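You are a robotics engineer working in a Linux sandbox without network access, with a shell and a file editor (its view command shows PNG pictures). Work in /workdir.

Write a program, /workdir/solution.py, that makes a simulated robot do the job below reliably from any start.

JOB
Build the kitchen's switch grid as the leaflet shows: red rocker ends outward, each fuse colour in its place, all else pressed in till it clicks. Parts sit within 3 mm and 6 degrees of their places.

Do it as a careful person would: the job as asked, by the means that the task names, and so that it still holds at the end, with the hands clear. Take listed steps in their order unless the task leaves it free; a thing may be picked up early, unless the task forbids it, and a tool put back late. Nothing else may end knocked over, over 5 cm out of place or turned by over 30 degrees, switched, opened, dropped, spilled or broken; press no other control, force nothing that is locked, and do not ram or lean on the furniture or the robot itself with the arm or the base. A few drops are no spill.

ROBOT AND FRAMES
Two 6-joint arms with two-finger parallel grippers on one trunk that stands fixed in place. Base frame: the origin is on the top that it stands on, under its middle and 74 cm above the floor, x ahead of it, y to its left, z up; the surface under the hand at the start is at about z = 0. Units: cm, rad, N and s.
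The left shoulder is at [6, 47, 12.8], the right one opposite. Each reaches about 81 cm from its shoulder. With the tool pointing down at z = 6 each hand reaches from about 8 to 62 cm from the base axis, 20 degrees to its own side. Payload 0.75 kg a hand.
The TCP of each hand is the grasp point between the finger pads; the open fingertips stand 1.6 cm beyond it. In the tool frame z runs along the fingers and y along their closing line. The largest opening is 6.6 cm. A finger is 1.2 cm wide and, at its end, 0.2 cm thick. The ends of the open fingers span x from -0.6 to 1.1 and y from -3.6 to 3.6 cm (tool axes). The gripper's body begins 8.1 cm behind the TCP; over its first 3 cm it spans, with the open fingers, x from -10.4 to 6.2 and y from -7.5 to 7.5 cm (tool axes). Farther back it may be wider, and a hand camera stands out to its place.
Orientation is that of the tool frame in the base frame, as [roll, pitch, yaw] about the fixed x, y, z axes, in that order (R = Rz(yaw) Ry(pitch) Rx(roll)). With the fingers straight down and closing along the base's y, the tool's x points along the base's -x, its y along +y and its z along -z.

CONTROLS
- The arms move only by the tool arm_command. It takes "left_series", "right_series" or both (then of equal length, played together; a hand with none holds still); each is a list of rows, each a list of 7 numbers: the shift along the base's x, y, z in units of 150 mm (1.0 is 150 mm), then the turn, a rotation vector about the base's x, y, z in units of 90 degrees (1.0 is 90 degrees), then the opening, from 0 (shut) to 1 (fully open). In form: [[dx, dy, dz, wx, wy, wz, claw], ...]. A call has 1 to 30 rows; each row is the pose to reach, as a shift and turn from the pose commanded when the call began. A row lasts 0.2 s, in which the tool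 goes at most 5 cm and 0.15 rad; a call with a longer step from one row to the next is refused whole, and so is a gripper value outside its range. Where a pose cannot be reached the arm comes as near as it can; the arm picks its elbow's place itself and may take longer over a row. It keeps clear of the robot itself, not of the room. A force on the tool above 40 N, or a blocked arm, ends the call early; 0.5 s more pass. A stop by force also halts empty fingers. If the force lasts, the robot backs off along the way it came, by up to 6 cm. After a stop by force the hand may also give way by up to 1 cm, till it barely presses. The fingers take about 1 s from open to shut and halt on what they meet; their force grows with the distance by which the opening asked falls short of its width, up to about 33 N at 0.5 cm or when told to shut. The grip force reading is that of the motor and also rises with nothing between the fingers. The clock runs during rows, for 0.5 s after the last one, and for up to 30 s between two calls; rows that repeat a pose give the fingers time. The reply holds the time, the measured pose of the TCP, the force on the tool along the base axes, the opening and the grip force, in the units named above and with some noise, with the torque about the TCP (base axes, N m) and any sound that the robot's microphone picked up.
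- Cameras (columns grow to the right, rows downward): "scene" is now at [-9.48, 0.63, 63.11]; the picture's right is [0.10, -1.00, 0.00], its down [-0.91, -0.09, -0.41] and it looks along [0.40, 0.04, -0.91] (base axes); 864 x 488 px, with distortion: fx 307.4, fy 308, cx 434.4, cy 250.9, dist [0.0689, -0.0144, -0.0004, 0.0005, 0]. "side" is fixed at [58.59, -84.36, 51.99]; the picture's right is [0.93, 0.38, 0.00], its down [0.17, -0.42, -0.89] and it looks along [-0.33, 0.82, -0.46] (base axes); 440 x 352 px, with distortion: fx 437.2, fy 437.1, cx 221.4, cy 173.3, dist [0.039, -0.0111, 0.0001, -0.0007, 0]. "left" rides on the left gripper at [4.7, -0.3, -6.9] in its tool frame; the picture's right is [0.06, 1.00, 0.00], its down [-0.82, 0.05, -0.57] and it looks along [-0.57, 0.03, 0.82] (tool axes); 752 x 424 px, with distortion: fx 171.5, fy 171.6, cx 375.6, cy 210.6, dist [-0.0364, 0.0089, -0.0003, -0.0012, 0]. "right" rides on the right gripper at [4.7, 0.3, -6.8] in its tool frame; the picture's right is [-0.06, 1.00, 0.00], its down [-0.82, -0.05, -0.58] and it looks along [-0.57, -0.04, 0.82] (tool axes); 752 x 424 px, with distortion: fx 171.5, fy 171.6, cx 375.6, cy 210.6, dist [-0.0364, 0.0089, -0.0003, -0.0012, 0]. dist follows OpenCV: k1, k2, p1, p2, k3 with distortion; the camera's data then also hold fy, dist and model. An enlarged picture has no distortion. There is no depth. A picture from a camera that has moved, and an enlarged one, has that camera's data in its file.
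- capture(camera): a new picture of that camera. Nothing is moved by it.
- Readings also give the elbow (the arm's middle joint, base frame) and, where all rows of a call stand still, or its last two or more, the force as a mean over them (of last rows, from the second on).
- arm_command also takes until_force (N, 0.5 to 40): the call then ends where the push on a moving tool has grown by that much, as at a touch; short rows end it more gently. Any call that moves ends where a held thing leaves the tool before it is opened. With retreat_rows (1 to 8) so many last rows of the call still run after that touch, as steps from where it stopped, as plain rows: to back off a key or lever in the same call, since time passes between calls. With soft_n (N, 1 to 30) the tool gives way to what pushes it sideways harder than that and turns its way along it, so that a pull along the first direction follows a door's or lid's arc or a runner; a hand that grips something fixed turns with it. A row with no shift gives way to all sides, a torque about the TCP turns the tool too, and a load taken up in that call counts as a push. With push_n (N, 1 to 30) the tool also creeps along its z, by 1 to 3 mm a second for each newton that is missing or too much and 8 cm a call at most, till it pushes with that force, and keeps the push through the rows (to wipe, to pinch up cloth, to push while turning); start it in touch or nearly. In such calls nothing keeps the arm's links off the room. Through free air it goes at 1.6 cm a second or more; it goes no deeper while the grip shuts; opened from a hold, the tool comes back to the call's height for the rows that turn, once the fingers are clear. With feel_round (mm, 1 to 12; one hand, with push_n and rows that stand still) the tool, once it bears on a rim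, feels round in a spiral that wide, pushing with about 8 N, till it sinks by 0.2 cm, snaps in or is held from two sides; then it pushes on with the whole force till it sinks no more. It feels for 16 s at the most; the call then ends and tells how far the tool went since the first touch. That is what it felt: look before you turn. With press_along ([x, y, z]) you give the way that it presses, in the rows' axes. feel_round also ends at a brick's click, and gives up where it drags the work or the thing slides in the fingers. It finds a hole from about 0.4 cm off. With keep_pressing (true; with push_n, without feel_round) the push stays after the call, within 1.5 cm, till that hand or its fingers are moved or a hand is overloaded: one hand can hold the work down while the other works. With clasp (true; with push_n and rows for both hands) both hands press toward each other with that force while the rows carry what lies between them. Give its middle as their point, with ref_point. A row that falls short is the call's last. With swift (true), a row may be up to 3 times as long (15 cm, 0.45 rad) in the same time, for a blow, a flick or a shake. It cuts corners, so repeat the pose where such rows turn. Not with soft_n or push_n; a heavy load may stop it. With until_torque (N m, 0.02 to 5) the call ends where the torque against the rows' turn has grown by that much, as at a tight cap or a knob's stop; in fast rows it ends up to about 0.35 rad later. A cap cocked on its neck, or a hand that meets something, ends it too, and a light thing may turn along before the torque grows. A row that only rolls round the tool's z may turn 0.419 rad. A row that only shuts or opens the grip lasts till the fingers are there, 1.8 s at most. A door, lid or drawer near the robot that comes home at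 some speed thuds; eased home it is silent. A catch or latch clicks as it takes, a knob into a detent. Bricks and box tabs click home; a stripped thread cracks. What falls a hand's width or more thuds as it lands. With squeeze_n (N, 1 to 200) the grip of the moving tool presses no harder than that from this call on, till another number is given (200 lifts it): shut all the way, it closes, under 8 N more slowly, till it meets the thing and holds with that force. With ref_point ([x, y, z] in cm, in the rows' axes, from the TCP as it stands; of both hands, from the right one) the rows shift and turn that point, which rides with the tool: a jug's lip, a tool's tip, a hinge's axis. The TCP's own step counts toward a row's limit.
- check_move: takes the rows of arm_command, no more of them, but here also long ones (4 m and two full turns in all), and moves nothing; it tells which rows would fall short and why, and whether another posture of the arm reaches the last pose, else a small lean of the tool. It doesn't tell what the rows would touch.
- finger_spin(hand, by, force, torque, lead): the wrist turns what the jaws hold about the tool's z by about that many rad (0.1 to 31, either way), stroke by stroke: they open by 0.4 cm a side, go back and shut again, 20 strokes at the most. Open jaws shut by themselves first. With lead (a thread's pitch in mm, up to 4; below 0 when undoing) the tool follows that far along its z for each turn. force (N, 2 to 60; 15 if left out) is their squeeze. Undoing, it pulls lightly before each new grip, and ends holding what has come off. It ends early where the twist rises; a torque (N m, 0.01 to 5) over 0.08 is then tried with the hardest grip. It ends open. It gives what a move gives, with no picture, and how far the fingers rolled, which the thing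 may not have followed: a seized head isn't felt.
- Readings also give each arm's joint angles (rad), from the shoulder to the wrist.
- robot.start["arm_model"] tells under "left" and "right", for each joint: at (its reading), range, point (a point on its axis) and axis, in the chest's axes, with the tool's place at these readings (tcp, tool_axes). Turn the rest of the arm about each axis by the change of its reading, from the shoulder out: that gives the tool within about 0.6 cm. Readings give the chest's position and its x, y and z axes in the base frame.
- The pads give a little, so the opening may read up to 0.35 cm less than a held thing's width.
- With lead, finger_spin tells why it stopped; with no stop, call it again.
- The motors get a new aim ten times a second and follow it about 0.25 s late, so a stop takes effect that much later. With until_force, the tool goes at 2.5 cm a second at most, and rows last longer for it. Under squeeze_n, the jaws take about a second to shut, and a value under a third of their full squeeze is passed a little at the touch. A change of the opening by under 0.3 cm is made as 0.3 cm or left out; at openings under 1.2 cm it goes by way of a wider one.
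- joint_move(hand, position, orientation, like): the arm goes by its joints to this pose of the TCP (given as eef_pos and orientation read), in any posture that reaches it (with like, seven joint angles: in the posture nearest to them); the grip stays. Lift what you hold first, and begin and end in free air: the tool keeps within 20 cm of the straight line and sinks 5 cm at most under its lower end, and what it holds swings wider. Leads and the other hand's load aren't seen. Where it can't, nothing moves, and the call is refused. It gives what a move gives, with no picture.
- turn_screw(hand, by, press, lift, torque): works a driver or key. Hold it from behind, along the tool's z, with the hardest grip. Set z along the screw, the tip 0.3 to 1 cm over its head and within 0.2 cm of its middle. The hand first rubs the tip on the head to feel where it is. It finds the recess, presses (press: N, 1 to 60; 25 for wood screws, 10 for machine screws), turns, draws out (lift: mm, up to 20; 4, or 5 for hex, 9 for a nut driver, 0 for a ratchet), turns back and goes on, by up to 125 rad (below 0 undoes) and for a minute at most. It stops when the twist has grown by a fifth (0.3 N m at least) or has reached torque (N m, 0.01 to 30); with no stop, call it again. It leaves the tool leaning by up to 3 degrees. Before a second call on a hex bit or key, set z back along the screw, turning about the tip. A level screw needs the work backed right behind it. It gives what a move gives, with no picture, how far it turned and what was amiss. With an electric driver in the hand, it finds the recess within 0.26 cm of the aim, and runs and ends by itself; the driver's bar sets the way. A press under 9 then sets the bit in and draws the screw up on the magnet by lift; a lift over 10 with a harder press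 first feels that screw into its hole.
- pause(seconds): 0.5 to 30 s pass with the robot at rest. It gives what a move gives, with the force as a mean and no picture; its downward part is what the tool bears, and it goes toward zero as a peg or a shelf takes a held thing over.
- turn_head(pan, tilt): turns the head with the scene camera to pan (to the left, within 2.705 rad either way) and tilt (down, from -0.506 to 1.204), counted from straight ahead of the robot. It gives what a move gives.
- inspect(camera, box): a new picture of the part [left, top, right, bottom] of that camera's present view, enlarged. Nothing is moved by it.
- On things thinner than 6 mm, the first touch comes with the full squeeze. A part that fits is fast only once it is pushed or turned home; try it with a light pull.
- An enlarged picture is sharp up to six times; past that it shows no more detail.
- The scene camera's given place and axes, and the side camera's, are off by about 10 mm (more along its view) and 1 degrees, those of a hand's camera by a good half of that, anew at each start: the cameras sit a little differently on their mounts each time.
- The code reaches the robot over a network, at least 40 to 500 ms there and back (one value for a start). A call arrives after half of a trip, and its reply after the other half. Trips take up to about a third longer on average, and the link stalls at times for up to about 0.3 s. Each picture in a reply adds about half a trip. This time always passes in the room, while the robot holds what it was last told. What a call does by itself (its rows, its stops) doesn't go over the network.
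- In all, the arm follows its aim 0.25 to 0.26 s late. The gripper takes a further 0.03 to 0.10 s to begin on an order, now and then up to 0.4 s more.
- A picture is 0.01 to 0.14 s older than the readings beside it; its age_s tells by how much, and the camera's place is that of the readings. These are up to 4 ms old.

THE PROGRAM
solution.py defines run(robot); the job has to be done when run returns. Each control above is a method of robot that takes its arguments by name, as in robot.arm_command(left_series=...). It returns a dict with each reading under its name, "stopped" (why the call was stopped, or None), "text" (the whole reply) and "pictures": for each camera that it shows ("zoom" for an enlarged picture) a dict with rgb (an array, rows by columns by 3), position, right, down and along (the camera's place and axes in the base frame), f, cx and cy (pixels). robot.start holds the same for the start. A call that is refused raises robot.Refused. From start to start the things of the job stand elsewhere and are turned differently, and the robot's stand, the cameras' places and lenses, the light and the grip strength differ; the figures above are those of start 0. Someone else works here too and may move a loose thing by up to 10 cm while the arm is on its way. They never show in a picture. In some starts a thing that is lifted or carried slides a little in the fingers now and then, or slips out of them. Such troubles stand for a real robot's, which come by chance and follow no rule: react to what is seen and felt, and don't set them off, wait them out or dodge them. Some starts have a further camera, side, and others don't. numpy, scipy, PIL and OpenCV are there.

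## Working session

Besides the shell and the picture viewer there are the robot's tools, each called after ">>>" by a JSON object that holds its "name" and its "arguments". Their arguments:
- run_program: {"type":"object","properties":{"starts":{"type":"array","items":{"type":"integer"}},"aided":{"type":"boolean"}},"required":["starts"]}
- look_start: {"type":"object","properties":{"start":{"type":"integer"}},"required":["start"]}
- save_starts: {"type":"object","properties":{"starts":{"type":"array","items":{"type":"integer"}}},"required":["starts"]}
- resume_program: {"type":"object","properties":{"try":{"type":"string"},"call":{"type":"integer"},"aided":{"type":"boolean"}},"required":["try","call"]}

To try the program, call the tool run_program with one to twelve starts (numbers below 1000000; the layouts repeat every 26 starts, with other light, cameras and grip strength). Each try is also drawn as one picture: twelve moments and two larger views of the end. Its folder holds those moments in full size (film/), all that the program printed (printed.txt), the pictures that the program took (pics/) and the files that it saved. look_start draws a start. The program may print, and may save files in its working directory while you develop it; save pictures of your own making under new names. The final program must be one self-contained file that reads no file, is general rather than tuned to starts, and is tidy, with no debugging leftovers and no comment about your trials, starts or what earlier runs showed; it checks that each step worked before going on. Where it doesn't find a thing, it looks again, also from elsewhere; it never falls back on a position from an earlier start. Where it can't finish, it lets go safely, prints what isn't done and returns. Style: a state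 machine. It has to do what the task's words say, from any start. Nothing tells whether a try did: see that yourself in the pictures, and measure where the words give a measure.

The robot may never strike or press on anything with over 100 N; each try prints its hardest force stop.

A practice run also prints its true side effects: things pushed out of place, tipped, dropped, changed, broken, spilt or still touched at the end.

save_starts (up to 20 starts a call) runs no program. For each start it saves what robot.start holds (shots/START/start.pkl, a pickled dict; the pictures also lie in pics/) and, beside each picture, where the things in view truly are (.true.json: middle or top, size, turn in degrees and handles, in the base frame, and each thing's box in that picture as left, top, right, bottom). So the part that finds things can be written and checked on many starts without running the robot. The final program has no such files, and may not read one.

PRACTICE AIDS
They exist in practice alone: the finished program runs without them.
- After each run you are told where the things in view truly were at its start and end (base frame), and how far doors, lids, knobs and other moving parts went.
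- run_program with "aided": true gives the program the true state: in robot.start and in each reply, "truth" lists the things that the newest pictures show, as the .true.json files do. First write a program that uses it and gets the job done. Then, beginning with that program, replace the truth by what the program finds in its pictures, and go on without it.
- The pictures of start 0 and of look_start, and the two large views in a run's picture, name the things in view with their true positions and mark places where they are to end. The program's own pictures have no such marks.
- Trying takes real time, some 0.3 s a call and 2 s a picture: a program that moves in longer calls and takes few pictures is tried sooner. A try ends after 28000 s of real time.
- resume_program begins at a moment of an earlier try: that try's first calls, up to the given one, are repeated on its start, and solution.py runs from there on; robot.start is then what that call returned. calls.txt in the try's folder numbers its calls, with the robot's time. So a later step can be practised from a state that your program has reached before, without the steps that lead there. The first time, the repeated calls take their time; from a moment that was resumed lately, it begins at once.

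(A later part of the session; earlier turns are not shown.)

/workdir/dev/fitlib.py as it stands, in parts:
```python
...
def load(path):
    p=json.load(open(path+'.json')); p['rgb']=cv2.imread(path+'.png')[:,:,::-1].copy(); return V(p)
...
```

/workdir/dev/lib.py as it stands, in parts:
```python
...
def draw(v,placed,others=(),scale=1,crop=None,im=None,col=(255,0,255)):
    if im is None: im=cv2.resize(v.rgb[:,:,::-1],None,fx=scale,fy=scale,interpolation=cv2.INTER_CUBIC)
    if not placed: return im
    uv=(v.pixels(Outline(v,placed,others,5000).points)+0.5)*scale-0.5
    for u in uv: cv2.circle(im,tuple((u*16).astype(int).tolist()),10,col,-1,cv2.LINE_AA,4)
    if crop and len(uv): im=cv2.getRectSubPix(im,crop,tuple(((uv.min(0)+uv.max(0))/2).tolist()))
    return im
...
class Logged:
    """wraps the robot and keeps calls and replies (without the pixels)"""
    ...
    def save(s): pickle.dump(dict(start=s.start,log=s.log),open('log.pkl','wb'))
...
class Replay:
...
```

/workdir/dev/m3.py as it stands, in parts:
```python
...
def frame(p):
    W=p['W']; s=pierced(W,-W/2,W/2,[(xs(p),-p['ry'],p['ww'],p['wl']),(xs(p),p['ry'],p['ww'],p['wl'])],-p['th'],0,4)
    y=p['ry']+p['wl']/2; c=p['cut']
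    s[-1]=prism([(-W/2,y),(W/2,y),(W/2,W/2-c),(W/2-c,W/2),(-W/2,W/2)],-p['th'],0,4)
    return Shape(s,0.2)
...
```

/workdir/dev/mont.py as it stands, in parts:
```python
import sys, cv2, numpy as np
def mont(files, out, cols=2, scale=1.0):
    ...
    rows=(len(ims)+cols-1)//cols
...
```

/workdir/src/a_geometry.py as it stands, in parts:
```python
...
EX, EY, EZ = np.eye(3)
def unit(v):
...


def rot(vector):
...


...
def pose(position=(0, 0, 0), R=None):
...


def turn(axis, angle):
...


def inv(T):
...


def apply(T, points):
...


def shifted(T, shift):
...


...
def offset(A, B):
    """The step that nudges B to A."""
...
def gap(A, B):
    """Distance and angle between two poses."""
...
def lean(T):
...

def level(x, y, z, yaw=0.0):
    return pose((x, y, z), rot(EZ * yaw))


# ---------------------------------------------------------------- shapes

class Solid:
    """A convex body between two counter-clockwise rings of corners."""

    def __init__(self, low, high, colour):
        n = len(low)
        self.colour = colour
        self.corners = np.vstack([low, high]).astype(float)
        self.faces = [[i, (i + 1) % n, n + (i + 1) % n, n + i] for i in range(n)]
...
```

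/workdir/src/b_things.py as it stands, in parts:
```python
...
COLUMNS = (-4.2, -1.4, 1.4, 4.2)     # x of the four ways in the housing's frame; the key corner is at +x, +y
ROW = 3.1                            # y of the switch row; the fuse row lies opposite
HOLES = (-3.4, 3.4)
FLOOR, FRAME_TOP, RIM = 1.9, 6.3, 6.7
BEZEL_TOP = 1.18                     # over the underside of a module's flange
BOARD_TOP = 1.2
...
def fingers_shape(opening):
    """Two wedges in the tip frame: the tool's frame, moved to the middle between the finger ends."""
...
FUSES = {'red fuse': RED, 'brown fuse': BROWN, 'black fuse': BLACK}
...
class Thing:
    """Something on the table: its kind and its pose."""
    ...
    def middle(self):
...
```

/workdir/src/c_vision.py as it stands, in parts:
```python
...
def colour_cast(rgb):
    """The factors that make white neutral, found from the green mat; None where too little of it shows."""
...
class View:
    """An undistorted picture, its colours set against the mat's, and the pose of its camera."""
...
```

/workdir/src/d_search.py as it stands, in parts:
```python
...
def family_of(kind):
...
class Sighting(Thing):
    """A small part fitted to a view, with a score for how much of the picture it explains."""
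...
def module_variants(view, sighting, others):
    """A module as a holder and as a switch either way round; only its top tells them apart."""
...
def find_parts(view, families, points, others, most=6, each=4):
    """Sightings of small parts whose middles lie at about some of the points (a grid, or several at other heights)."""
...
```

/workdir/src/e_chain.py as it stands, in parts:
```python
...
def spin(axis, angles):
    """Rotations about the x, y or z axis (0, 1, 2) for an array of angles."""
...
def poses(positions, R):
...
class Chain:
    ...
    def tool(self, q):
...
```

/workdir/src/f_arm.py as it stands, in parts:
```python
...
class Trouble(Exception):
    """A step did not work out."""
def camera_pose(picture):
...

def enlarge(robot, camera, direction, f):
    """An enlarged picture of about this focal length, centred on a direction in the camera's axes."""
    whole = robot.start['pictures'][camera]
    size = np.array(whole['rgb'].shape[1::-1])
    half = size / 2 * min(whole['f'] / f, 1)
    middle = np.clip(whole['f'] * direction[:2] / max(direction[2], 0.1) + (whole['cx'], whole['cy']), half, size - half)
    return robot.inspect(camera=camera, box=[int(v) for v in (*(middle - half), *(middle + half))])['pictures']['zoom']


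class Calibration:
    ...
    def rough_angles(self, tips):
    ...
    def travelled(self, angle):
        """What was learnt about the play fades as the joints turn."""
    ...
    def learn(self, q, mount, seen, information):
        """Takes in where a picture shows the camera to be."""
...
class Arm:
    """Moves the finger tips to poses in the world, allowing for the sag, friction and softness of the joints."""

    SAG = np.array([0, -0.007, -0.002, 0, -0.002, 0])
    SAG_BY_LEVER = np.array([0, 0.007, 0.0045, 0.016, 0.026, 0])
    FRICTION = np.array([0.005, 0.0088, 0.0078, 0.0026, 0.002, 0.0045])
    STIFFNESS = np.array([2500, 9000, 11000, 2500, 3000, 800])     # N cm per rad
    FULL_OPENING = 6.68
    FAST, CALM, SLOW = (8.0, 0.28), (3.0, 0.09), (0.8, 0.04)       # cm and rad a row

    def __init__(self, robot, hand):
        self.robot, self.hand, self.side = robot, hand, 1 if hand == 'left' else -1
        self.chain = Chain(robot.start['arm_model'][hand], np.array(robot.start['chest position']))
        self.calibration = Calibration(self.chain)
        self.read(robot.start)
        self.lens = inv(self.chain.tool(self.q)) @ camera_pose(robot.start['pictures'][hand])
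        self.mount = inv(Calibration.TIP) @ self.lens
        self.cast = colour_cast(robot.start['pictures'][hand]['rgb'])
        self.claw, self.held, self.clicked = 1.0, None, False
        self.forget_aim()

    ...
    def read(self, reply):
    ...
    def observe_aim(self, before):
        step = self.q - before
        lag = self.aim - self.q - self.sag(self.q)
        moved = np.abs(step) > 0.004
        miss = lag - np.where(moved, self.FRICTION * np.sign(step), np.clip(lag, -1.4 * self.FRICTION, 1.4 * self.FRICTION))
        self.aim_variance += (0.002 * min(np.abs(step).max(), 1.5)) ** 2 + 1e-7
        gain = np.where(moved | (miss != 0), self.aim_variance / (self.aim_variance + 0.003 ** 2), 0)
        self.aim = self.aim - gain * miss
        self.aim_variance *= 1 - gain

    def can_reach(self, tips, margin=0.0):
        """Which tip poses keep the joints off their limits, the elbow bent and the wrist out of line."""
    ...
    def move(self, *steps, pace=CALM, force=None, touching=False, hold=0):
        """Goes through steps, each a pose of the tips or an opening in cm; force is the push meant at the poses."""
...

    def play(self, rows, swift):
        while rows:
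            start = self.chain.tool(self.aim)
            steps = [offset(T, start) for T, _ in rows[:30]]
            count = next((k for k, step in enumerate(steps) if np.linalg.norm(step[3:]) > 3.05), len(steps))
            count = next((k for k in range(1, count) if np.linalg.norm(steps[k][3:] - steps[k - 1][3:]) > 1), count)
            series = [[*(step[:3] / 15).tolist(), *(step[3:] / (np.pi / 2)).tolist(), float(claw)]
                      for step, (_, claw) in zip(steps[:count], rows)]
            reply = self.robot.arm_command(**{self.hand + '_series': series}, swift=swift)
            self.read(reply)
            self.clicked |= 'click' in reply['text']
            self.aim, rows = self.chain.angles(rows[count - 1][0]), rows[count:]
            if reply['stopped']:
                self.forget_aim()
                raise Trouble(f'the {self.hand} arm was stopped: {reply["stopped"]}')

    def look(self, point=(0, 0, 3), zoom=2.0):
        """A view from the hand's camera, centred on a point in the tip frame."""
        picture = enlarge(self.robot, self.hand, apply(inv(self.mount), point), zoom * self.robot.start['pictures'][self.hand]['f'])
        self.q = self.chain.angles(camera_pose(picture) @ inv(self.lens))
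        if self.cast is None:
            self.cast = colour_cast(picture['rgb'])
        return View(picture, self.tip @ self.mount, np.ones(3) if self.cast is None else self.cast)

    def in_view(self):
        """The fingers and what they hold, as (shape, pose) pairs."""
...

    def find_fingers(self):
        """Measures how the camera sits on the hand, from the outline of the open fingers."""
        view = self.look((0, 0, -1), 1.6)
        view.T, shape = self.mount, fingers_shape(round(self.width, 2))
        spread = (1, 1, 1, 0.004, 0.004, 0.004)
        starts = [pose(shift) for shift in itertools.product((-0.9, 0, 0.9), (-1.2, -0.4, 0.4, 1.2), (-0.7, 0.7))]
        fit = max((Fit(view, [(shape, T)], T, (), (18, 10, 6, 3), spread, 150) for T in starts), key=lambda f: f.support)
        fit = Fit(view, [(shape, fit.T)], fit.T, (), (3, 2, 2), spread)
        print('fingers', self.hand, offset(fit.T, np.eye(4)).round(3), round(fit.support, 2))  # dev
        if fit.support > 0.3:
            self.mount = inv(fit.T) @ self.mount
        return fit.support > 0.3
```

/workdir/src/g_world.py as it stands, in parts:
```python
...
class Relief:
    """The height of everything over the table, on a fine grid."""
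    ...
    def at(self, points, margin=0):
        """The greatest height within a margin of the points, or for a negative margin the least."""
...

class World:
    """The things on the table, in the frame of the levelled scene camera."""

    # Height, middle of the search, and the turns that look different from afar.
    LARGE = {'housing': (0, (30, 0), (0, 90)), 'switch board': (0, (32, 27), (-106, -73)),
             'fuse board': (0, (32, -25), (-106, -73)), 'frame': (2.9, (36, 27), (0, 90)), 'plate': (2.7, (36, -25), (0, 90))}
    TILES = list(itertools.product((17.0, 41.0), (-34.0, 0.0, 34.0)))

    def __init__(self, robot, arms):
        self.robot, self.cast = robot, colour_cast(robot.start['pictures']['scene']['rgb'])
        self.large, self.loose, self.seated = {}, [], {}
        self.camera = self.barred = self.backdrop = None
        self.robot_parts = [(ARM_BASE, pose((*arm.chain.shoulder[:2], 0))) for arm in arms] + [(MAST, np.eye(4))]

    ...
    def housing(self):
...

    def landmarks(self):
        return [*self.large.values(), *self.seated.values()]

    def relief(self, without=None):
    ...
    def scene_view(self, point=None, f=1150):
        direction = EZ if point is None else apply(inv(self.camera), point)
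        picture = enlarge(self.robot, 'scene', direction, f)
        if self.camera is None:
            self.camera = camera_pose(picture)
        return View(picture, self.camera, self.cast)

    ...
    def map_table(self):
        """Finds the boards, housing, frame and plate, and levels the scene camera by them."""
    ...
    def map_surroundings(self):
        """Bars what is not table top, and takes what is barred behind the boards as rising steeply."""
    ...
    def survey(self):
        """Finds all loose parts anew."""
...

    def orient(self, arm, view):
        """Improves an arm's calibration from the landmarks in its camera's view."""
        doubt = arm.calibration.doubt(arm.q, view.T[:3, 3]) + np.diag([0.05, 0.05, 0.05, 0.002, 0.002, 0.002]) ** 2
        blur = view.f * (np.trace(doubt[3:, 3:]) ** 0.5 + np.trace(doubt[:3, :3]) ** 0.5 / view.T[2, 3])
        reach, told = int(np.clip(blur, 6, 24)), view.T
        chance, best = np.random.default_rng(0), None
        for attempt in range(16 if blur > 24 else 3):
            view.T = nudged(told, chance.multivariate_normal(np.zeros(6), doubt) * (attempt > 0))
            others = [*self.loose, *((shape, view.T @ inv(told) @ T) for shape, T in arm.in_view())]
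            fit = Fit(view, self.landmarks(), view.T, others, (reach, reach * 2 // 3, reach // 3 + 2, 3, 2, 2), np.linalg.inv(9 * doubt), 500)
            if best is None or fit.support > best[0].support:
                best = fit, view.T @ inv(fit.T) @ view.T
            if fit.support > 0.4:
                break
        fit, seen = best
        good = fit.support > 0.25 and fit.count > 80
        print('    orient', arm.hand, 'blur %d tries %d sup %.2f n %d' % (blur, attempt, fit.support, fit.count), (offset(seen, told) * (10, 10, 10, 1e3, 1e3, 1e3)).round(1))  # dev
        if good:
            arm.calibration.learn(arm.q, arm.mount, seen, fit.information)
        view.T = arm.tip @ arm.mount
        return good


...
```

View /workdir/v/a.png

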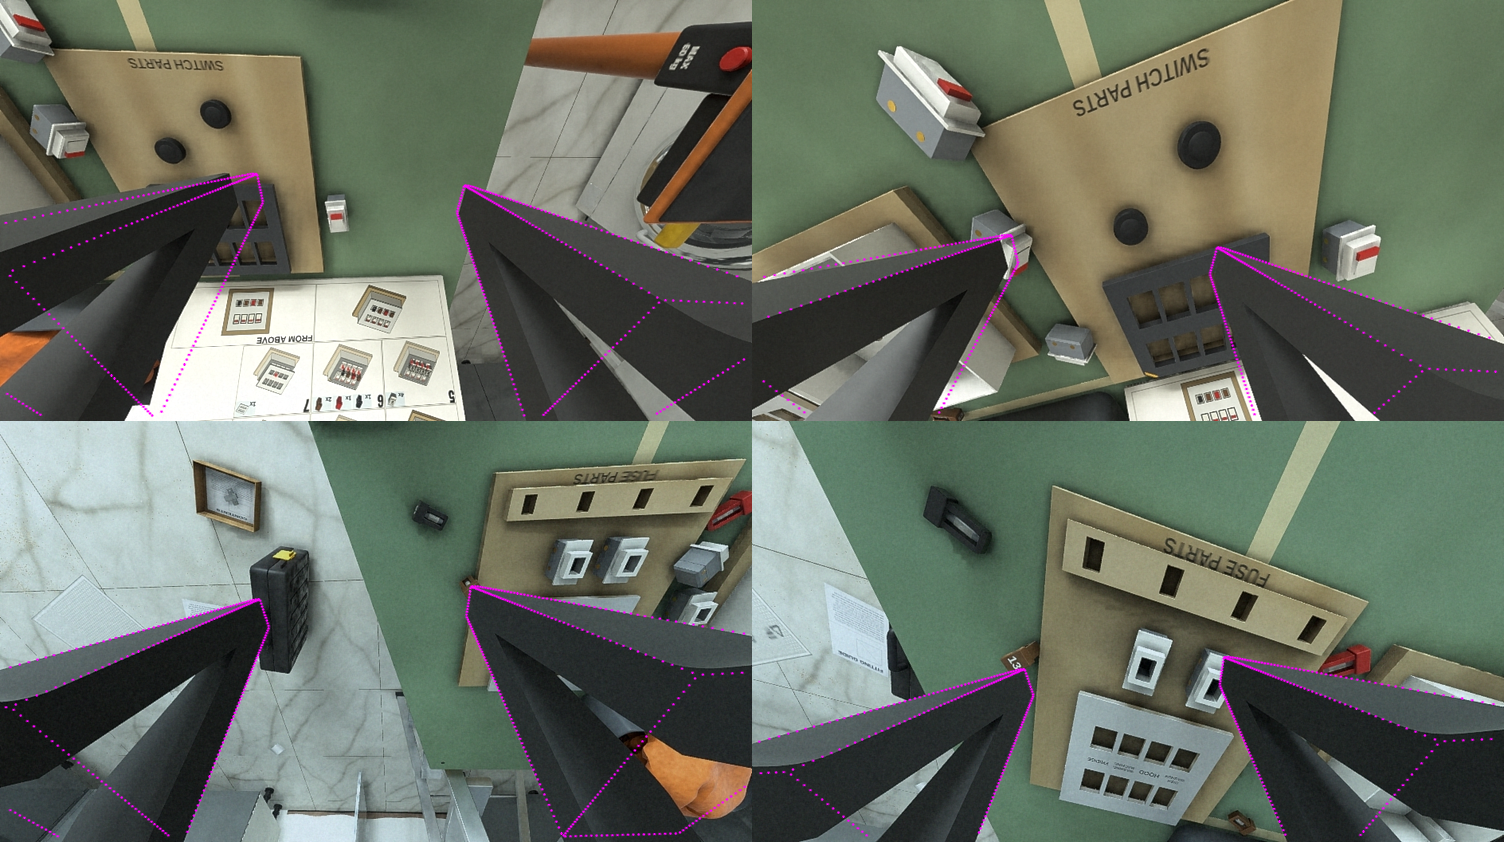

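```bash
cd /workdir
python - <<'E'
p='src/f_arm.py'; s=open(p).read()
s=s.replace("[2500, 9000, 11000, 2500, 3000, 800])     #","[6500, 18500, 19000, 5000, 4500, 900])    #")
i=s.index("    def find_fingers(self):")
s=s[:i]+'''    def find_fingers(self, views):
        """Measures how the camera sits on the hand, from the outline of the open fingers."""
        shape, spread = fingers_shape(round(self.width, 2)), (3, 3, 3, 0.004, 0.004, 0.004)
        shifts = itertools.product(np.linspace(-1.6, 1.6, 4), np.linspace(-1.8, 1.8, 5), np.linspace(-2, 2, 5))
        starts, found = [pose(shift) for shift in shifts], []
        for view in views:
            view.T = self.mount
        for view in views[:3]:
            fits = (Fit(view, [(shape, T)], T, (), (20, 12, 6, 3), spread, 120) for T in starts)
            T = max(fits, key=lambda fit: fit.support).T
            fits = [Fit(other, [(shape, T)], T, (), (3, 2, 2), spread) for other in views]
            found.append((np.mean([fit.support for fit in fits]), max(fits, key=lambda fit: fit.support).T))
        support, T = max(found, key=lambda entry: entry[0])
        print('fingers', self.hand, offset(T, np.eye(4)).round(2)[:3], [round(float(f[0]), 2) for f in found])  # dev
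        if support < 0.3:
            raise Trouble(f'the {self.hand} camera does not show its fingers')
        self.mount = inv(T) @ self.mount
'''
s=s.replace('''    def play(self, rows, swift):
''','''    def settle(self, goal, tolerance, pace=CALM, tries=2):
        """Goes to a pose, and again where friction has left the tips off it."""
        self.move(goal, pace=pace)
        for _ in range(tries):
            print('      settle', (offset(self.tip, goal) * (10, 10, 10, 1e3, 1e3, 1e3)).round(1))  # dev
            distance, angle = gap(self.tip, goal)
            if distance + 3 * angle < tolerance:
                break
            self.aim_variance += 0.004 ** 2
            self.move(goal)

    def play(self, rows, swift):
''')
s=s.replace("np.clip(lag, -1.4 * self.FRICTION, 1.4 * self.FRICTION))","np.clip(lag, -1.2 * self.FRICTION, 1.2 * self.FRICTION))")
s=s.replace("            self.clicked |= 'click' in reply['text']\n","""            self.clicked |= 'click' in reply['text']
            if any(word in reply['text'] for word in ('click', 'sound', 'short', 'left the')): print('   TEXT', ' | '.join(l for l in reply['text'].split('\\n') if not l.startswith(('left_', 'right_', 'chest', 'head', 'time')))[:300])  # dev
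""")
s=s.replace("        return View(picture, self.tip @ self.mount, np.ones(3) if self.cast is None else self.cast)\n",
"""        view = View(picture, self.tip @ self.mount, np.ones(3) if self.cast is None else self.cast)
        view.q = self.q
        return view
""")
s=s.replace("self.robot.start['pictures'][self.hand]['f']","self.whole['f']").replace("enlarge(self.robot, self.hand, apply","enlarge(self.robot, self.hand, self.whole, apply")
s=s.replace('''def enlarge(robot, camera, direction, f):''','''def enlarge(robot, camera, whole, direction, f):''').replace("    whole = robot.start['pictures'][camera]\n","")
s=s.replace('''        self.lens = inv(self.chain.tool(self.q)) @ camera_pose(robot.start['pictures'][hand])
''','''        self.whole = robot.start['pictures'][hand]
        self.lens = inv(self.chain.tool(self.q)) @ camera_pose(self.whole)
''').replace("colour_cast(robot.start['pictures'][hand]['rgb'])","colour_cast(self.whole['rgb'])")
open(p,'w').write(s)

p='src/a_geometry.py'; s=open(p).read()
s=s.replace('''def level(x, y, z, yaw=0.0):
    return pose((x, y, z), rot(EZ * yaw))
''','''def level(x, y, z, yaw=0.0):
    return pose((x, y, z), rot(EZ * yaw))


def raised(T, height):
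    """One pose or many, shifted up."""
    return T + np.outer((0, 0, height, 0), (0, 0, 0, 1))


def backed(T, distance):
    """One pose or many, shifted back along the own z."""
    return T @ pose((0, 0, -distance))
''')
open(p,'w').write(s)

p='src/b_things.py'; s=open(p).read()
s+='''

class Seat:
    """Where a part belongs in the housing's frame, and how far it travels there once it has entered."""

    def __init__(self, kind, position, depth, ways=1):
        self.kind, self.depth = kind, depth
        self.poses = np.array([level(*position, 2 * np.pi * k / ways) for k in range(ways)])
        self.filled = False

    def nearest(self, housing, T):
        """Of the poses that the part may have in this seat, the one that is turned most like T."""
        candidates = housing @ self.poses
        return candidates[(candidates[:, :3, :3] * T[:3, :3]).sum((1, 2)).argmax()]


def leaflet():
    """The steps of the job, each a list of seats."""
    fuses = ('brown fuse', 'red fuse', 'brown fuse', 'black fuse')
    return [[Seat('grommet', (x, 0, FLOOR), 0.6, 24) for x in HOLES],
            [Seat('frame', (0, 0, FRAME_TOP), 1.2)],
            [Seat('switch', (x, ROW, FRAME_TOP), 2.4) for x in COLUMNS],
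            [Seat('holder', (x, -ROW, FRAME_TOP), 2.4, 2) for x in COLUMNS],
            [Seat(kind, (x, -ROW, FRAME_TOP + BEZEL_TOP), 2.7, 2) for kind, x in zip(fuses, COLUMNS)],
            [Seat('plate', (0, 0, RIM + 0.55), 0.78)]]
'''
open(p,'w').write(s)

p='src/g_world.py'; s=open(p).read()
s=s.replace('''        self.robot, self.cast = robot, colour_cast(robot.start['pictures']['scene']['rgb'])
        self.large, self.loose, self.seated = {}, [], {}
''','''        self.robot, self.whole = robot, robot.start['pictures']['scene']
        self.cast = colour_cast(self.whole['rgb'])
        self.large, self.loose, self.steps = {}, [], leaflet()
''').replace("enlarge(self.robot, 'scene', direction, f)","enlarge(self.robot, 'scene', self.whole, direction, f)")
s=s.replace('''    def landmarks(self):
        return [*self.large.values(), *self.seated.values()]
''','''    def seated(self):
        return [Thing(seat.kind, self.housing.T @ seat.poses[0]) for step in self.steps for seat in step if seat.filled]

    def landmarks(self):
        return [*self.large.values(), *self.seated()]

    def remove(self, thing):
        self.loose = [other for other in self.loose if other is not thing]
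        self.large = {kind: other for kind, other in self.large.items() if other is not thing}

    def add(self, thing):
        if thing.kind in self.LARGE:
            self.large[thing.kind] = thing
        else:
            self.loose.append(thing)
''')
s=s.replace("arm.calibration.doubt(arm.q,","arm.calibration.doubt(view.q,").replace("arm.calibration.learn(arm.q,","arm.calibration.learn(view.q,")
s=s.replace('''        doubt = arm.calibration.doubt(view.q''','''        view.T = arm.calibration.tip(view.q) @ arm.mount
        doubt = arm.calibration.doubt(view.q''').replace("        view.T = arm.tip @ arm.mount\n        return good","        view.T = arm.calibration.tip(view.q) @ arm.mount\n        return good")
s=s.replace("(shape, view.T @ inv(told) @ T) for shape, T in arm.in_view())]","(shape, view.T @ inv(arm.tip @ arm.mount) @ T) for shape, T in arm.in_view())]")
open(p,'w').write(s)
E
cat > src/h_plan.py <<'E'


# ---------------------------------------------------------------- planning

DOWN = np.diag([-1.0, 1.0, -1.0])
HOVER = 2.8     # how far behind a grip the hand stops to look


class Grip:
    """The pose of the finger tips in a part's frame; seats tells whether the part can be put in like this."""

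    def __init__(self, T, width, room, cost, seats):
        self.T, self.width, self.opening, self.cost, self.seats = T, width, min(width + room, 6.6), cost, seats


def fan(middle, azimuth, width, room, widest, cost=0.0, depth=None):
    """Grips about one closing line. Without a depth the tips stay over the middle, and the grips can seat the part."""
    grips = []
    for slant, flip in itertools.product(np.radians(np.arange(-widest, widest + 1, 7)), (0, np.pi)):
        R = rot(EZ * azimuth) @ rot(EY * slant) @ DOWN @ rot(EZ * flip)
        if depth is None:
            grips.append(Grip(pose(middle + R[:, 2] * (0.3, 0.3, 0) + EZ * 0.5 * abs(np.sin(slant)), R),
                              width, room, cost + 2.5 * slant ** 2 + abs(slant), True))
        else:
            grips.append(Grip(pose(middle + depth * R[:, 2], R), width, room, cost, False))
    return grips


@functools.lru_cache(maxsize=None)
def grips_for(kind):
    across = np.pi / 2
    if kind in ('switch', 'holder'):
        bezel = 3.4 if kind == 'switch' else 2.55
        return (fan((0, 0, 0.38), 0, bezel, 1.3, 35) + fan((0, 0, 0.12), 0, 4.6, 1.3, 140, 0, 0.75)
                + fan((0, 0, 0.75), 0, bezel, 1.2, 63, 0.6, 0.25) + fan((0, 0, 0.12), across, 2.5, 1.3, 140, 0.5, 0.75))
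    if kind in FUSES:
        return (fan((0, 0, 0.17), 0, 2.0, 1.2, 35) + fan((0, 0, 0.17), across, 1.4, 1.1, 21, 0.4)
                + fan((0, 0, 0.45), 0, 2.0, 1.2, 140, 0, 0.42) + fan((0, 0, 0.45), across, 1.4, 1.2, 140, 0.3, 0.55))
    if kind == 'grommet':
        azimuths = np.arange(8) * np.pi / 8
        return [grip for azimuth in azimuths
                for grip in fan((0, 0, 0.15), azimuth, 2.6, 1.2, 21) + fan((0, 0, 0.45), azimuth, 2.6, 1.2, 182, 0, 0.5)]
    if kind == 'frame':
        places = [((x, 0), 0, 2.1) for x in COLUMNS]
        places += [((x, y), across, 3.3) for x in COLUMNS[1:3] for y in (-4.0, -2.2, 2.2, 4.0)]
        return [grip for place, azimuth, width in places
                for grip in fan((*place, -0.72), azimuth, width, 1.3, 28, 0.15 * np.hypot(*place))]
    places = [((x, 2.3), across, 3.36) for x in COLUMNS[1:3]] + [((x, 2.3), across, 2.08) for x in (-6.36, 6.36)]
    places += [((x, 6.13), 0, 2.54) for x in COLUMNS]
    return [grip for place, azimuth, width in places
            for grip in fan((*place, -0.4), azimuth, width, 1.2, 28, 0.15 * np.hypot(*place))]


@functools.lru_cache(maxsize=None)
def finger_points(opening):
    points = []
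    for side, back in itertools.product((-1, 1), (0, 0.35, 0.7, 1.2, 1.8, 2.6, 3.6, 4.6, 5.6)):
        xs = np.linspace(-0.5 - 0.372 * back, 0.5 + 0.19 * back, 3)
        points += [(x, side * (opening / 2 + y), -back) for x in xs for y in (0.107 * back, 0.17 + 0.473 * back)]
    return np.array(points)


def body_points():
    """The rim of the gripper's body and of what lies behind it, in the tip frame."""
    rim = [(x, y) for x in np.linspace(-10.4, 6.2, 6) for y in np.linspace(-7.5, 7.5, 5)]
    sides = [(x, y) for x, y in rim if x in (-10.4, 6.2)]
    slides = itertools.product((-2.6, 1.6), (-6, -3, 0, 3, 6))
    return np.array([(*p, -9.7) for p in rim] + [(*p, -z) for p in sides for z in (12.5, 15.5)] + [(*p, -7.5) for p in slides])


BODY = body_points()


def headroom(relief, tips, points, margin):
    """For each tip pose: the least height of some points of the hand over what lies within a margin of them."""
    placed = points @ np.swapaxes(tips[..., :3, :3], -1, -2) + tips[..., None, :3, 3]
    return (placed[..., 2] - relief.at(placed, margin)).min(-1)


def awkwardness(arm, relief, tips, opening, lift, daring=0.0):
    """A cost for each tip pose: infinite where the hand cannot be there or that much higher."""
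    cost = np.full(len(tips), np.inf)
    k = np.flatnonzero(arm.can_reach(tips) & arm.can_reach(raised(tips, lift)) & (tips[:, 2, 2] < -0.42))
    k = k[headroom(relief, tips[k], BODY, 1.5 - daring) > 0.9 - daring]
    k = k[headroom(relief, tips[k], finger_points(opening), 0.125 - daring / 4) > 0.02 - daring / 4]
    good = tips[k]
    cost[k] = (0.8 * (headroom(relief, good, finger_points(opening), 0.5) < 0)
               + 0.6 * np.clip(2.5 - headroom(relief, good, BODY, 2.0), 0, 2)
               + 0.4 * ~arm.can_reach(raised(good, lift), 0.08) + 0.3 * ~arm.can_reach(raised(good, lift), 0.2)
               + 0.03 * arm.calibration.rough_angles(good)[:, 5] ** 2 + 0.5 * (1 + good[:, 2, 2]) + np.abs(good[:, 2, 1]))
    return cost


class Plan:
    """An arm takes a part with a grip, and brings it to a seat or else sets it down; goal is the part's pose there."""

    def __init__(self, cost, arm, part, grip, goal, seat=None):
        self.cost, self.arm, self.part, self.grip, self.goal, self.seat = cost, arm, part, grip, goal, seat


class Planner:
    """Finds the easiest way to get a part into its seat, or nearer to that."""

    def __init__(self, world, arms, part, daring=0.0):
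        self.world, self.arms, self.part, self.daring = world, arms, part, daring
        self.relief, self.grips = world.relief(part), grips_for(part.kind)
        self.picking = {arm: self.costs(arm, self.grips, part.T, True) for arm in arms}

    def costs(self, arm, grips, T, picking):
        """The cost of each grip on the part at this pose, as it is taken there or let go."""
        cost = np.zeros(len(grips))
        for opening in {grip.opening for grip in grips}:
            k = [k for k, grip in enumerate(grips) if grip.opening == opening]
            tips = T @ np.array([grips[j].T for j in k])
            cost[k] = awkwardness(arm, self.relief, tips, opening if picking else grips[k[0]].width + 0.5, 4.0, self.daring)
            if picking:
                cost[k] += np.where(headroom(self.relief, backed(tips, HOVER), BODY, 0.5) > 0.3, 0, np.inf)
                cost[k] += np.where(headroom(self.relief, backed(tips, HOVER / 2), finger_points(opening), 0) > 0, 0, np.inf)
        return cost

    def seatings(self, arm, seat):
        """Each way for an arm to hold the part in a seat, as (cost, number of the grip, the part's pose)."""
        numbers = [k for k, grip in enumerate(self.grips) if grip.seats]
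        return [(cost + self.grips[k].cost, k, T) for T in self.world.housing.T @ seat.poses
                for k, cost in zip(numbers, self.costs(arm, [self.grips[k] for k in numbers], T, False)) if cost < np.inf]

    def direct(self, seats):
        plans = [Plan(cost + self.picking[arm][k], arm, self.part, self.grips[k], T, seat)
                 for arm in self.arms if self.picking[arm].min() < np.inf
                 for seat in seats for cost, k, T in self.seatings(arm, seat) if self.picking[arm][k] < np.inf]
        return min(plans, key=lambda plan: plan.cost, default=None)

    def spots(self, arms):
        """Level, roomy places on the table that one of the arms reaches from above, with a cost for each."""
        points = np.array(list(itertools.product(np.arange(9, 46, 2.0), np.arange(-42, 43, 2.0), [0.0])))
        points[:, 2] = self.relief.at(points)
        room = 2.8 if family_of(self.part.kind) == 'module' else 2.0
        flat = (self.relief.at(points, room) - self.relief.at(points, -room) < 0.05) & (points[:, 2] < BOARD_TOP + 0.05)
        flat &= (self.relief.at(points, room + 1.2) < points[:, 2] + 1.3) & (Relief([], self.world.barred).at(points, 5) == 0)
        far = np.min([np.linalg.norm(points[:, :2] - arm.chain.shoulder[:2], axis=1) for arm in arms], 0)
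        points, far = points[flat & (far < 55)], far[flat & (far < 55)]
        crowded = self.relief.at(points, room + 3) > points[:, 2] + 1.3
        return points, 0.5 * crowded + 0.1 * np.clip(far - 49, 0, None) + 0.01 * np.linalg.norm(points - self.part.middle, axis=1)

    def setting_down(self, stance, takers):
        """The easiest way to put the part elsewhere in a stance: its pose on a level top at the origin."""
        points, spot_cost = self.spots(takers)
        places = poses(points[:, None], spin(2, np.arange(18) * np.pi / 9)).reshape(-1, 4, 4) @ stance
        options = [(grip.cost + cost + 0.5 * (1 + (stance @ grip.T)[2, 2]), arm, grip) for arm in self.arms
                   for grip, cost in zip(self.grips, self.picking[arm])
                   if cost < np.inf and not grip.seats and (stance @ grip.T)[2, 2] < -0.42 and abs((stance @ grip.T)[2, 1]) < 0.1]
        best = None
        for cost, arm, grip in sorted(options, key=lambda option: option[0])[:12]:
            if len(places) and (best is None or cost < best.cost):
                total = cost + awkwardness(arm, self.relief, places @ grip.T, grip.opening, 5.0, self.daring) + np.repeat(spot_cost, 18)
                if total.min() < (np.inf if best is None else best.cost):
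                    best = Plan(total.min(), arm, self.part, grip, places[total.argmin()])
        return best

    def detour(self, seats):
        """Stands the part up where an arm that reaches a seat can take it; one on its head is first laid on its side."""
        ease = {arm: min((way[0] for seat in seats for way in self.seatings(arm, seat)), default=np.inf) for arm in self.arms}
        takers = [arm for arm in self.arms if ease[arm] <= min(ease.values()) + 0.8]
        plan = self.setting_down(pose((0, 0, -self.part.shape.low[2])), takers)
        if plan is None:
            side = self.part.T[2, 0] if lean(self.part.T) < 2.6 else 0
            stances = [pose((0, 0, self.part.shape.high[0]), rot(EY * way * np.pi / 2)) for way in (-1, 1) if way * side <= 0.3]
            plans = [self.setting_down(stance, self.arms) for stance in stances]
            plan = min(filter(None, plans), key=lambda plan: plan.cost, default=None)
            if plan:
                plan.cost += 3
        return plan

    def best(self, seats):
        plan = self.direct(seats)
        if self.part.kind not in World.LARGE and (plan is None or plan.cost > 3):
            detour = self.detour(seats)
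            if detour and (plan is None or detour.cost + 3 < plan.cost):
                detour.cost += 3
                return detour
        return plan


def way_to(arm, relief, goal):
    """Tip poses that lead from where the arm is to the goal, high enough over everything."""
    start, points = arm.tip, np.vstack([finger_points(round(arm.width, 1))[::4], BODY])
    if arm.held:
        points = np.vstack([points, apply(arm.held.T, arm.held.shape.corners)])
    q = arm.calibration.rough_angles(np.array([start, goal]))
    shares = np.linspace(0, 1, 25)[:, None]
    turned = np.array([arm.calibration.tip(angles)[:3, :3] for angles in q[0] + shares * (q[1] - q[0])])
    line = poses((start[:3, 3] + shares * (goal[:3, 3] - start[:3, 3])) * (1, 1, 0), turned)
    height = 1.8 - headroom(relief, line, points, 2.0).min()
    corners = [raised(T, height - T[2, 3]) for T in (start, goal) if T[2, 3] < height]
    for T in corners:
        for _ in range(12):
            if not arm.can_reach(T):
                T[:2, 3] += unit(arm.chain.shoulder[:2] - T[:2, 3])
    return [*corners, goal]
E
cat > src/i_job.py <<'E'


# ---------------------------------------------------------------- the job

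def pointing_down(x, y, z, yaw=0.0, slant=0.0):
    return pose((x, y, z), rot(EZ * yaw) @ rot(EY * slant) @ DOWN)


class Job:
    """A state machine: each state is a method that does one step, checks it and returns the next state."""

    def __init__(self, robot):
        self.robot = robot
        self.arms = [Arm(robot, hand) for hand in ('left', 'right')]
        self.world = World(robot, self.arms)
        self.plan = None

    # ------------------------------------------------------------ helpers

    @property
    def arm(self):
        return self.plan.arm

    def open_seats(self):
        """The empty seats of the first step that is not finished."""
        steps = ([seat for seat in step if not seat.filled] for step in self.world.steps)
        return next(filter(None, steps), [])

    def travel(self, arm, goal, opening=None):
        for other in self.arms:
            if other is not arm:
                self.park(other)
        way = way_to(arm, self.world.relief(), goal)
        if opening is not None:
            arm.claw = min(opening / arm.FULL_OPENING, 1.0)
        arm.move(*way, pace=arm.FAST)

    def park(self, arm):
        rest = pointing_down(24, 45 * arm.side, 24)
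        if gap(arm.tip, rest)[0] > 4:
            arm.move(*(way_to(arm, self.world.relief(), rest) if self.world.large else [rest]), pace=arm.FAST)

    def look(self, arm, point, zoom=1.8):
        view = arm.look(apply(inv(arm.tip), point), zoom)
        self.world.orient(arm, view)
        return view

    def check_hold(self, view):
        """Measures how the part sits in the fingers."""
        arm, held = self.arm, self.arm.held
        if arm.width < self.plan.grip.width - 1.0:
            arm.held = None
            raise Trouble(f'the {held.kind} has slipped out')
        others = [arm.in_view()[0], *self.world.landmarks(), *self.world.loose]
        T, eye = arm.tip @ held.T, view.T[:3, 3]
        reach = int(np.clip(0.5 * view.f / np.linalg.norm(T[:3, 3] - eye), 6, 20))
        fit = Fit(view, [(held.shape, T)], T, others, (reach, reach // 2, 4, 2, 2), (0.3, 0.3, 0.3, 0.1, 0.1, 0.1))
        print('    hold sup %.2f n %d' % (fit.support, fit.count), (offset(inv(arm.tip) @ fit.T, held.T) * (10, 10, 10, 57, 57, 57)).round(1))  # dev
        dev_picture(view, [(held.shape, fit.T), *self.world.landmarks()], others[:1], 'hold')  # dev
        if fit.support > 0.2:
            held.T = inv(arm.tip) @ fit.T
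        return fit.support > 0.2

    def sight_housing(self, view):
        """The housing's pose as this view shows it."""
        world = self.world
        others = [*self.arm.in_view(), *world.loose]
        fit = Fit(view, [world.housing, *world.seated()], world.housing.T, others, (8, 5, 3, 2), (0.3, 0.3, 0.05, 0.004, 0.004, 0.02))
        print('    housing sup %.2f n %d' % (fit.support, fit.count), (offset(fit.T, world.housing.T) * (10, 10, 10, 57, 57, 57)).round(1))  # dev
        if fit.support < 0.22:
            raise Trouble('the housing is not where it was')
        return fit.T

    # ------------------------------------------------------------ states

    def begin(self):
        for arm in self.arms:
            self.park(arm)
        self.robot.turn_head(pan=0, tilt=1.0)
        self.world.map_table()
        self.world.map_surroundings()
        self.world.survey()
        return self.calibrate

    def calibrate(self):
        for arm in self.arms[::-1]:
            views = []
            for x, y, yaw, slant in ((26, 27, -0.3, 0), (24, 20, -1.8, 0.35), (24, 22, 0.7, -0.45), (21, 14, -0.6, 0)):
                self.travel(arm, pointing_down(x, y * arm.side, 15, yaw * arm.side, slant))
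                views.append(arm.look((0, 0, 4), 1.5))
            arm.find_fingers(views)
            for view in views:
                arm.calibration.travelled(1.5)
                self.world.orient(arm, view)
        return self.choose

    def choose(self):
        seats = self.open_seats()
        if not seats:
            return self.finish
        parts = [part for part in [*self.world.loose, *self.world.large.values()] if any(part.kind == seat.kind for seat in seats)]
        for daring in (0.0, 0.5, 1.0):
            plans = [Planner(self.world, self.arms, part, daring).best([s for s in seats if s.kind == part.kind]) for part in parts]
            self.plan = min(filter(None, plans), key=lambda plan: plan.cost, default=None)
            if self.plan:
                return self.approach
        raise Trouble(f'no {seats[0].kind} can be taken')

    def approach(self):
        """Hovers over the part and takes a close look at it."""
        plan, arm, part = self.plan, self.arm, self.plan.part
        dev_plan(plan)  # dev
        self.travel(arm, backed(part.T @ plan.grip.T, HOVER), plan.grip.opening)
        view = self.look(arm, part.middle)
        before = part.T
        if not self.world.examine(view, part, arm.in_view()):
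            raise Trouble(f'the {part.kind} is not where it was')
        distance, angle = gap(part.T, before)
        return self.grasp if distance < 0.7 and angle < 0.2 and plan.grip in grips_for(part.kind) else self.choose

    def grasp(self):
        plan, arm, part = self.plan, self.arm, self.plan.part
        goal = part.T @ plan.grip.T
        arm.move(backed(goal, HOVER - 0.8))
        arm.settle(goal, 0.2)
        arm.move(0.0, hold=1)
        print('    width %.2f of %.2f' % (arm.width, plan.grip.width), (offset(arm.tip, goal) * (10, 10, 10, 57, 57, 57)).round(1))  # dev
        if not -0.6 < arm.width - plan.grip.width < 0.3:
            arm.move(plan.grip.opening, backed(arm.tip, HOVER), touching=True)
            return self.approach
        self.world.remove(part)
        arm.held = Thing(part.kind, inv(plan.grip.T))
        arm.held.T = shifted(arm.held.T, offset(inv(arm.tip) @ part.T, arm.held.T)[:3] * (1, 0, 1))
        return self.line_up if plan.seat else self.set_down

    def set_down(self):
        plan, arm = self.plan, self.arm
        self.travel(arm, raised(plan.goal, 2.5) @ inv(arm.held.T))
        self.check_hold(self.look(arm, arm.tip[:3, 3], 1.6))
        goal = plan.goal @ inv(arm.held.T)
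        arm.settle(raised(goal, 0.5), 0.3, tries=1)
        arm.move(goal, force=-1.5 * EZ, pace=arm.SLOW)
        print('    down', (offset(arm.tip, goal) * (10, 10, 10, 57, 57, 57)).round(1), arm.force)  # dev
        part, arm.held = Thing(arm.held.kind, arm.tip @ arm.held.T), None
        part.T = pose((*part.T[:2, 3], plan.goal[2, 3]), plan.goal[:3, :3])
        arm.move(min(plan.grip.opening + 0.3, 6.6), touching=True)
        arm.move(raised(backed(arm.tip, 2.0), 1.5))
        self.world.add(part)
        return self.choose

    def line_up(self):
        """Brings the part to just over its seat, by sight."""
        plan, arm, seat = self.plan, self.arm, self.plan.seat
        self.travel(arm, raised(plan.goal, seat.depth + (1.0 if seat.kind == 'grommet' else 1.7)) @ inv(arm.held.T))
        for _ in range(4):
            view = self.look(arm, raised(plan.goal, seat.depth)[:3, 3], 1.5 if seat.kind in World.LARGE else 1.9)
            self.check_hold(view)
            plan.goal = seat.nearest(self.sight_housing(view), plan.goal)
            over = raised(plan.goal, seat.depth + 0.35)
            print('    over', (offset(arm.tip @ arm.held.T, over) * (10, 10, 10, 57, 57, 57)).round(1))  # dev
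            distance, angle = gap(arm.tip @ arm.held.T, over)
            if distance < 0.25 and angle < 0.025:
                break
            arm.settle(over @ inv(arm.held.T), 0.17)
        return self.insert

    def insert(self):
        plan, arm, seat = self.plan, self.arm, self.plan.seat
        goal = plan.goal @ inv(arm.held.T)
        arm.clicked = False
        arm.move(raised(goal, seat.depth - 0.5), pace=arm.SLOW, force=-1.0 * EZ)
        print('    enter', (offset(arm.tip, goal) * (10, 10, 10, 57, 57, 57)).round(1), arm.force)  # dev
        for k in range(3):
            if arm.tip[2, 3] - goal[2, 3] < seat.depth - 0.35:
                break
            sway = 0.25 + 0.15 * k
            ring = [shifted(goal, (sway * np.cos(a), sway * np.sin(a), seat.depth - 0.5)) for a in np.arange(8) * np.pi / 4]
            arm.move(*ring, raised(goal, seat.depth - 0.5), force=-2.0 * EZ)
            print('    wiggle', (offset(arm.tip, goal) * (10, 10, 10, 57, 57, 57)).round(1), arm.force)  # dev
        else:
            arm.move(raised(goal, seat.depth + 1.0), touching=True)
            return self.line_up
        for push in (3, 8, 13, 18, 24, 30):
            arm.move(goal, force=-push * EZ, pace=arm.SLOW)
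            print('    push', push, (offset(arm.tip, goal) * (10, 10, 10, 57, 57, 57)).round(1), arm.force, arm.width)  # dev
            if arm.clicked:
                break
        arm.move(arm.tip, touching=True)
        arm.held = None
        arm.move(arm.width + 0.7, touching=True)
        arm.move(raised(arm.tip, 3.5))
        seat.filled = True
        view = self.look(arm, plan.goal[:3, 3])  # dev
        dev_picture(view, self.world.landmarks(), arm.in_view(), 'seated')  # dev
        return self.choose

    def finish(self):
        for arm in self.arms:
            self.park(arm)
        print('done')
E
python - <<'E'
p='/workdir/src/g_world.py'; s=open(p).read()
s=s.replace('''    def orient(self, arm, view):
''','''    def examine(self, view, part, hand):
        """Corrects a part's pose, and its kind, from a close view; tells whether it is there."""
        others = [*hand, *(thing for thing in [*self.landmarks(), *self.loose] if thing is not part)]
        if part.kind in self.LARGE:
            fit = Fit(view, [part], part.T, others, (10, 6, 3, 2), (0.5, 0.5, 0.1, 0.01, 0.01, 0.05))
            part.T = fit.T
            return fit.support > 0.2
        family = family_of(part.kind)
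        sightings = [Sighting(view, part.kind, part.T, others)]
        if family == 'module':
            sightings = module_variants(view, sightings[0], others)
        points = part.middle + np.array(list(itertools.product(*[np.arange(-2, 2.1, 0.33)] * 2, [0])))
        known = max(sightings, key=lambda s: s.score)
        best = max([known, *find_parts(view, [family], points, others, 1, 6)], key=lambda s: s.score)
        best = known if known.score > 0.95 * best.score else best
        print('    examine', best.kind, 'q%.2f sup%.2f tilt %d' % (best.quality, best.fit.support, np.degrees(lean(best.T))), best is known, (offset(best.T, part.T) * (10, 10, 10, 57, 57, 57)).round(1))  # dev
        dev_picture(view, [best], others, 'examine')  # dev
        if best.plausible:
            part.kind, part.T = best.kind, alike(best, part.T)
        return best.plausible

    def orient(self, arm, view):
''')
s=s.replace('''class World:''','''def alike(thing, T):
    """Of the poses in which a thing looks the same, the one that is turned most like T."""
    ways = {'switch': 1, 'grommet': 72}.get(thing.kind, 2)
    return min((thing.T @ turn(EZ, 2 * np.pi * k / ways) for k in range(ways)), key=lambda U: gap(U, T)[1])


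class World:''')
open(p,'w').write(s)
E
cat >> dev/lib.py <<'E'
DEV=dict(n=0,robot=None,pics=True)
def dev_picture(view,placed,others,tag):
    if DEV['pics']:
        DEV['n']+=1; cv2.imwrite('d%03d_%s.jpg'%(getattr(DEV['robot'],'count',DEV['n']),tag),draw(view,placed,others))
def dev_plan(p):
    tip=p.part.T@p.grip.T; end=p.goal@p.grip.T; a=lambda T:np.degrees(np.arccos(-T[2,2]))*np.sign(-T[2,0]+1e-9)
    print('  PLAN',p.arm.hand,p.part.kind,p.part.middle.round(1),'tilt %d'%np.degrees(lean(p.part.T)),'w%.1f slant %d -> %d'%(p.grip.width,a(tip),a(end)),'seat' if p.seat else 'spot',p.goal[:3,3].round(1),'cost %.1f'%p.cost)
Logged.count=property(lambda s:len(s.log)+s.__dict__.get('base',0))
def checkpoint(job,state,robot):
    hs=[job,job.world,*job.arms]
    for h in hs: h.robot=None
    pickle.dump((job,state.__name__),open('ck%03d.pkl'%robot.count,'wb'))
    for h in hs: h.robot=robot
def restore(path,robot):
    job,name=pickle.load(open(path,'rb'))
    for h in [job,job.world,*job.arms]: h.robot=robot
    if job.plan and hasattr(job.plan.grip,'T'):
        same=[g for g in grips_for(job.plan.part.kind) if np.allclose(g.T,job.plan.grip.T)]
        if same: job.plan.grip=same[0]
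    return job,getattr(job,name)
E
cat > solution.py <<'E'
import sys; sys.path.insert(0,'/workdir/dev')
from lib import *
def run(robot):
    robot=DEV['robot']=Logged(robot); cv2.setNumThreads(1)
    try:
        job=Job(robot); state=job.begin; n=0
        while state and n<40 and robot.t<260:
            print(f'[{robot.count} {robot.t:.0f}s] {state.__name__}'); n+=1
            if state.__name__ in ('choose','line_up'): checkpoint(job,state,robot)
            state=state()
    except Trouble as e: print('TROUBLE',e)
    finally: robot.save(); print('\n'*1200)
E
cd dev; cat > p1.py <<'E'
from lib import *
DEV['pics']=False
for run in ('009_start9','009_start11'):
    R=Replay(run); job=Job(R); R.i=3; w=job.world
    import io,contextlib
    with contextlib.redirect_stdout(io.StringIO()): w.map_table(); w.map_surroundings(); w.survey()
    for step in w.steps:
        for part in [p for p in w.loose+list(w.large.values()) if any(s.kind==p.kind for s in step)]:
            t0=time.process_time(); p=Planner(w,job.arms,part).best([s for s in step if s.kind==part.kind])
            print('%.1fs'%(time.process_time()-t0),end='')
            dev_plan(p) if p else print(' none',part.kind,part.middle)
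        for s in step: s.filled=True
E
OMP_NUM_THREADS=1 python p1.py
```

```text
0.2s none grommet [29.319 26.799  1.968]
0.3s none grommet [25.093 32.209  2.512]
0.2s none grommet [ 28.435 -48.572   1.315]
0.0s  PLAN left frame [39.8 29.7  2.5] tilt 0 w2.1 slant 0 -> 0 seat [30.9  3.4  6.3] cost 0.3
0.2s  PLAN left switch [27.5 16.6  1.9] tilt 71 w4.6 slant 30 -> -42 spot [17.  28.   2.4] cost 4.6
0.2s  PLAN left switch [18.7 18.   1.9] tilt 84 w4.6 slant -33 -> 56 spot [17.  18.   2.4] cost 4.4
0.1s none switch [39.214 16.731  1.979]
0.0s  PLAN left switch [37.2 43.9  2.2] tilt 6 w3.4 slant -6 -> 0 seat [34.1  2.1  6.3] cost 0.2
0.1s none holder [29.787 -9.925  2.125]
0.0s  PLAN right holder [ 28.7 -25.    3. ] tilt 0 w2.5 slant 0 -> 0 seat [27.9  1.9  6.3] cost 0.0
0.0s  PLAN right holder [ 28.7 -19.6   3. ] tilt 0 w2.5 slant 0 -> 0 seat [27.9  1.9  6.3] cost 0.0
0.0s  PLAN right holder [35.4 -7.5  1.8] tilt 0 w2.5 slant 0 -> 0 seat [27.9  1.9  6.3] cost 0.0
0.1s  PLAN right black fuse [ 23.9 -39.8   0.9] tilt 94 w2.0 slant -17 -> -21 spot [ 23.  -40.    0.7] cost 6.2
0.1s none black fuse [ 37.716 -45.713   1.763]
0.1s  PLAN right red fuse [24.9 -9.1  0.8] tilt 78 w2.0 slant 19 -> 7 spot [ 15.  -10.    0.7] cost 7.3
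0.1s none brown fuse [46.625 -5.896  0.86 ]
0.1s none black fuse [ 25.838 -48.941   1.35 ]
0.1s none black fuse [ 22.243 -49.655   1.564]
0.1s none black fuse [50.208 -4.237  1.257]
0.0s  PLAN right brown fuse [ 30.8 -34.1   3. ] tilt 2 w2.0 slant 8 -> 7 seat [27.9  1.9  7.5] cost 0.2
0.0s none plate [ 40.602 -22.319   2.425]
0.2s none grommet [23.035 32.818  1.967]
0.4s  PLAN left grommet [40.6 36.6  1.3] tilt 96 w2.6 slant -35 -> 63 spot [27.  22.   1.8] cost 6.2
0.0s  PLAN left frame [41.9 24.1  2.5] tilt 0 w2.1 slant 0 -> 0 seat [25.3 -1.4  6.3] cost 0.3
0.0s  PLAN left switch [24.  16.1  2.4] tilt 88 w3.4 slant 53 -> -35 seat [27.  -4.3  6.3] cost 2.1
0.0s  PLAN left switch [41.1 11.   1.7] tilt 68 w3.4 slant 40 -> -28 seat [24.2 -4.6  6.3] cost 1.6
0.1s  PLAN left switch [29.7 35.2  2.4] tilt 88 w3.4 slant 53 -> -35 seat [27.  -4.3  6.3] cost 3.3
0.0s  PLAN left switch [30.6 26.7  3.2] tilt 2 w3.4 slant -9 -> -7 seat [21.4 -4.9  6.3] cost 0.3
0.1s  PLAN right holder [ 43.6 -15.1   1.9] tilt 101 w4.6 slant 15 -> 14 spot [ 17.  -18.    1.2] cost 6.6
0.1s  PLAN right holder [ 31.4 -16.9   2.4] tilt 87 w4.6 slant -24 -> 63 spot [ 17.  -18.    2.4] cost 4.9
0.1s  PLAN right holder [ 20.4 -30.1   1.2] tilt 87 w2.5 slant -31 -> 56 spot [ 17.  -30.    2.4] cost 5.6
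0.0s  PLAN right holder [ 30.8 -25.3   3. ] tilt 0 w2.5 slant 0 -> 0 seat [26.4  1.8  6.3] cost 0.1
0.1s none red fuse [ 47.681 -10.958   0.672]
0.0s  PLAN right black fuse [ 39.4 -51.1   1.7] tilt 51 w2.0 slant 41 -> -13 seat [20.8  1.3  7.5] cost 1.2
0.1s  PLAN right black fuse [ 28.2 -45.    1.2] tilt 78 w1.4 slant -34 -> 63 spot [ 33.  -42.    2.7] cost 5.3
0.0s  PLAN right brown fuse [ 24.5 -30.1   4.2] tilt 0 w2.0 slant 0 -> 0 seat [23.6  1.6  7.5] cost 0.1
0.0s  PLAN right red fuse [ 45.7 -10.    1.8] tilt 33 w2.0 slant 15 -> -21 seat [26.4  1.8  7.5] cost 1.1
0.0s  PLAN right brown fuse [ 22.5 -37.2   3. ] tilt 2 w2.0 slant 2 -> 0 seat [23.6  1.6  7.5] cost 0.0
0.0s none plate [ 42.683 -27.956   2.425]
```

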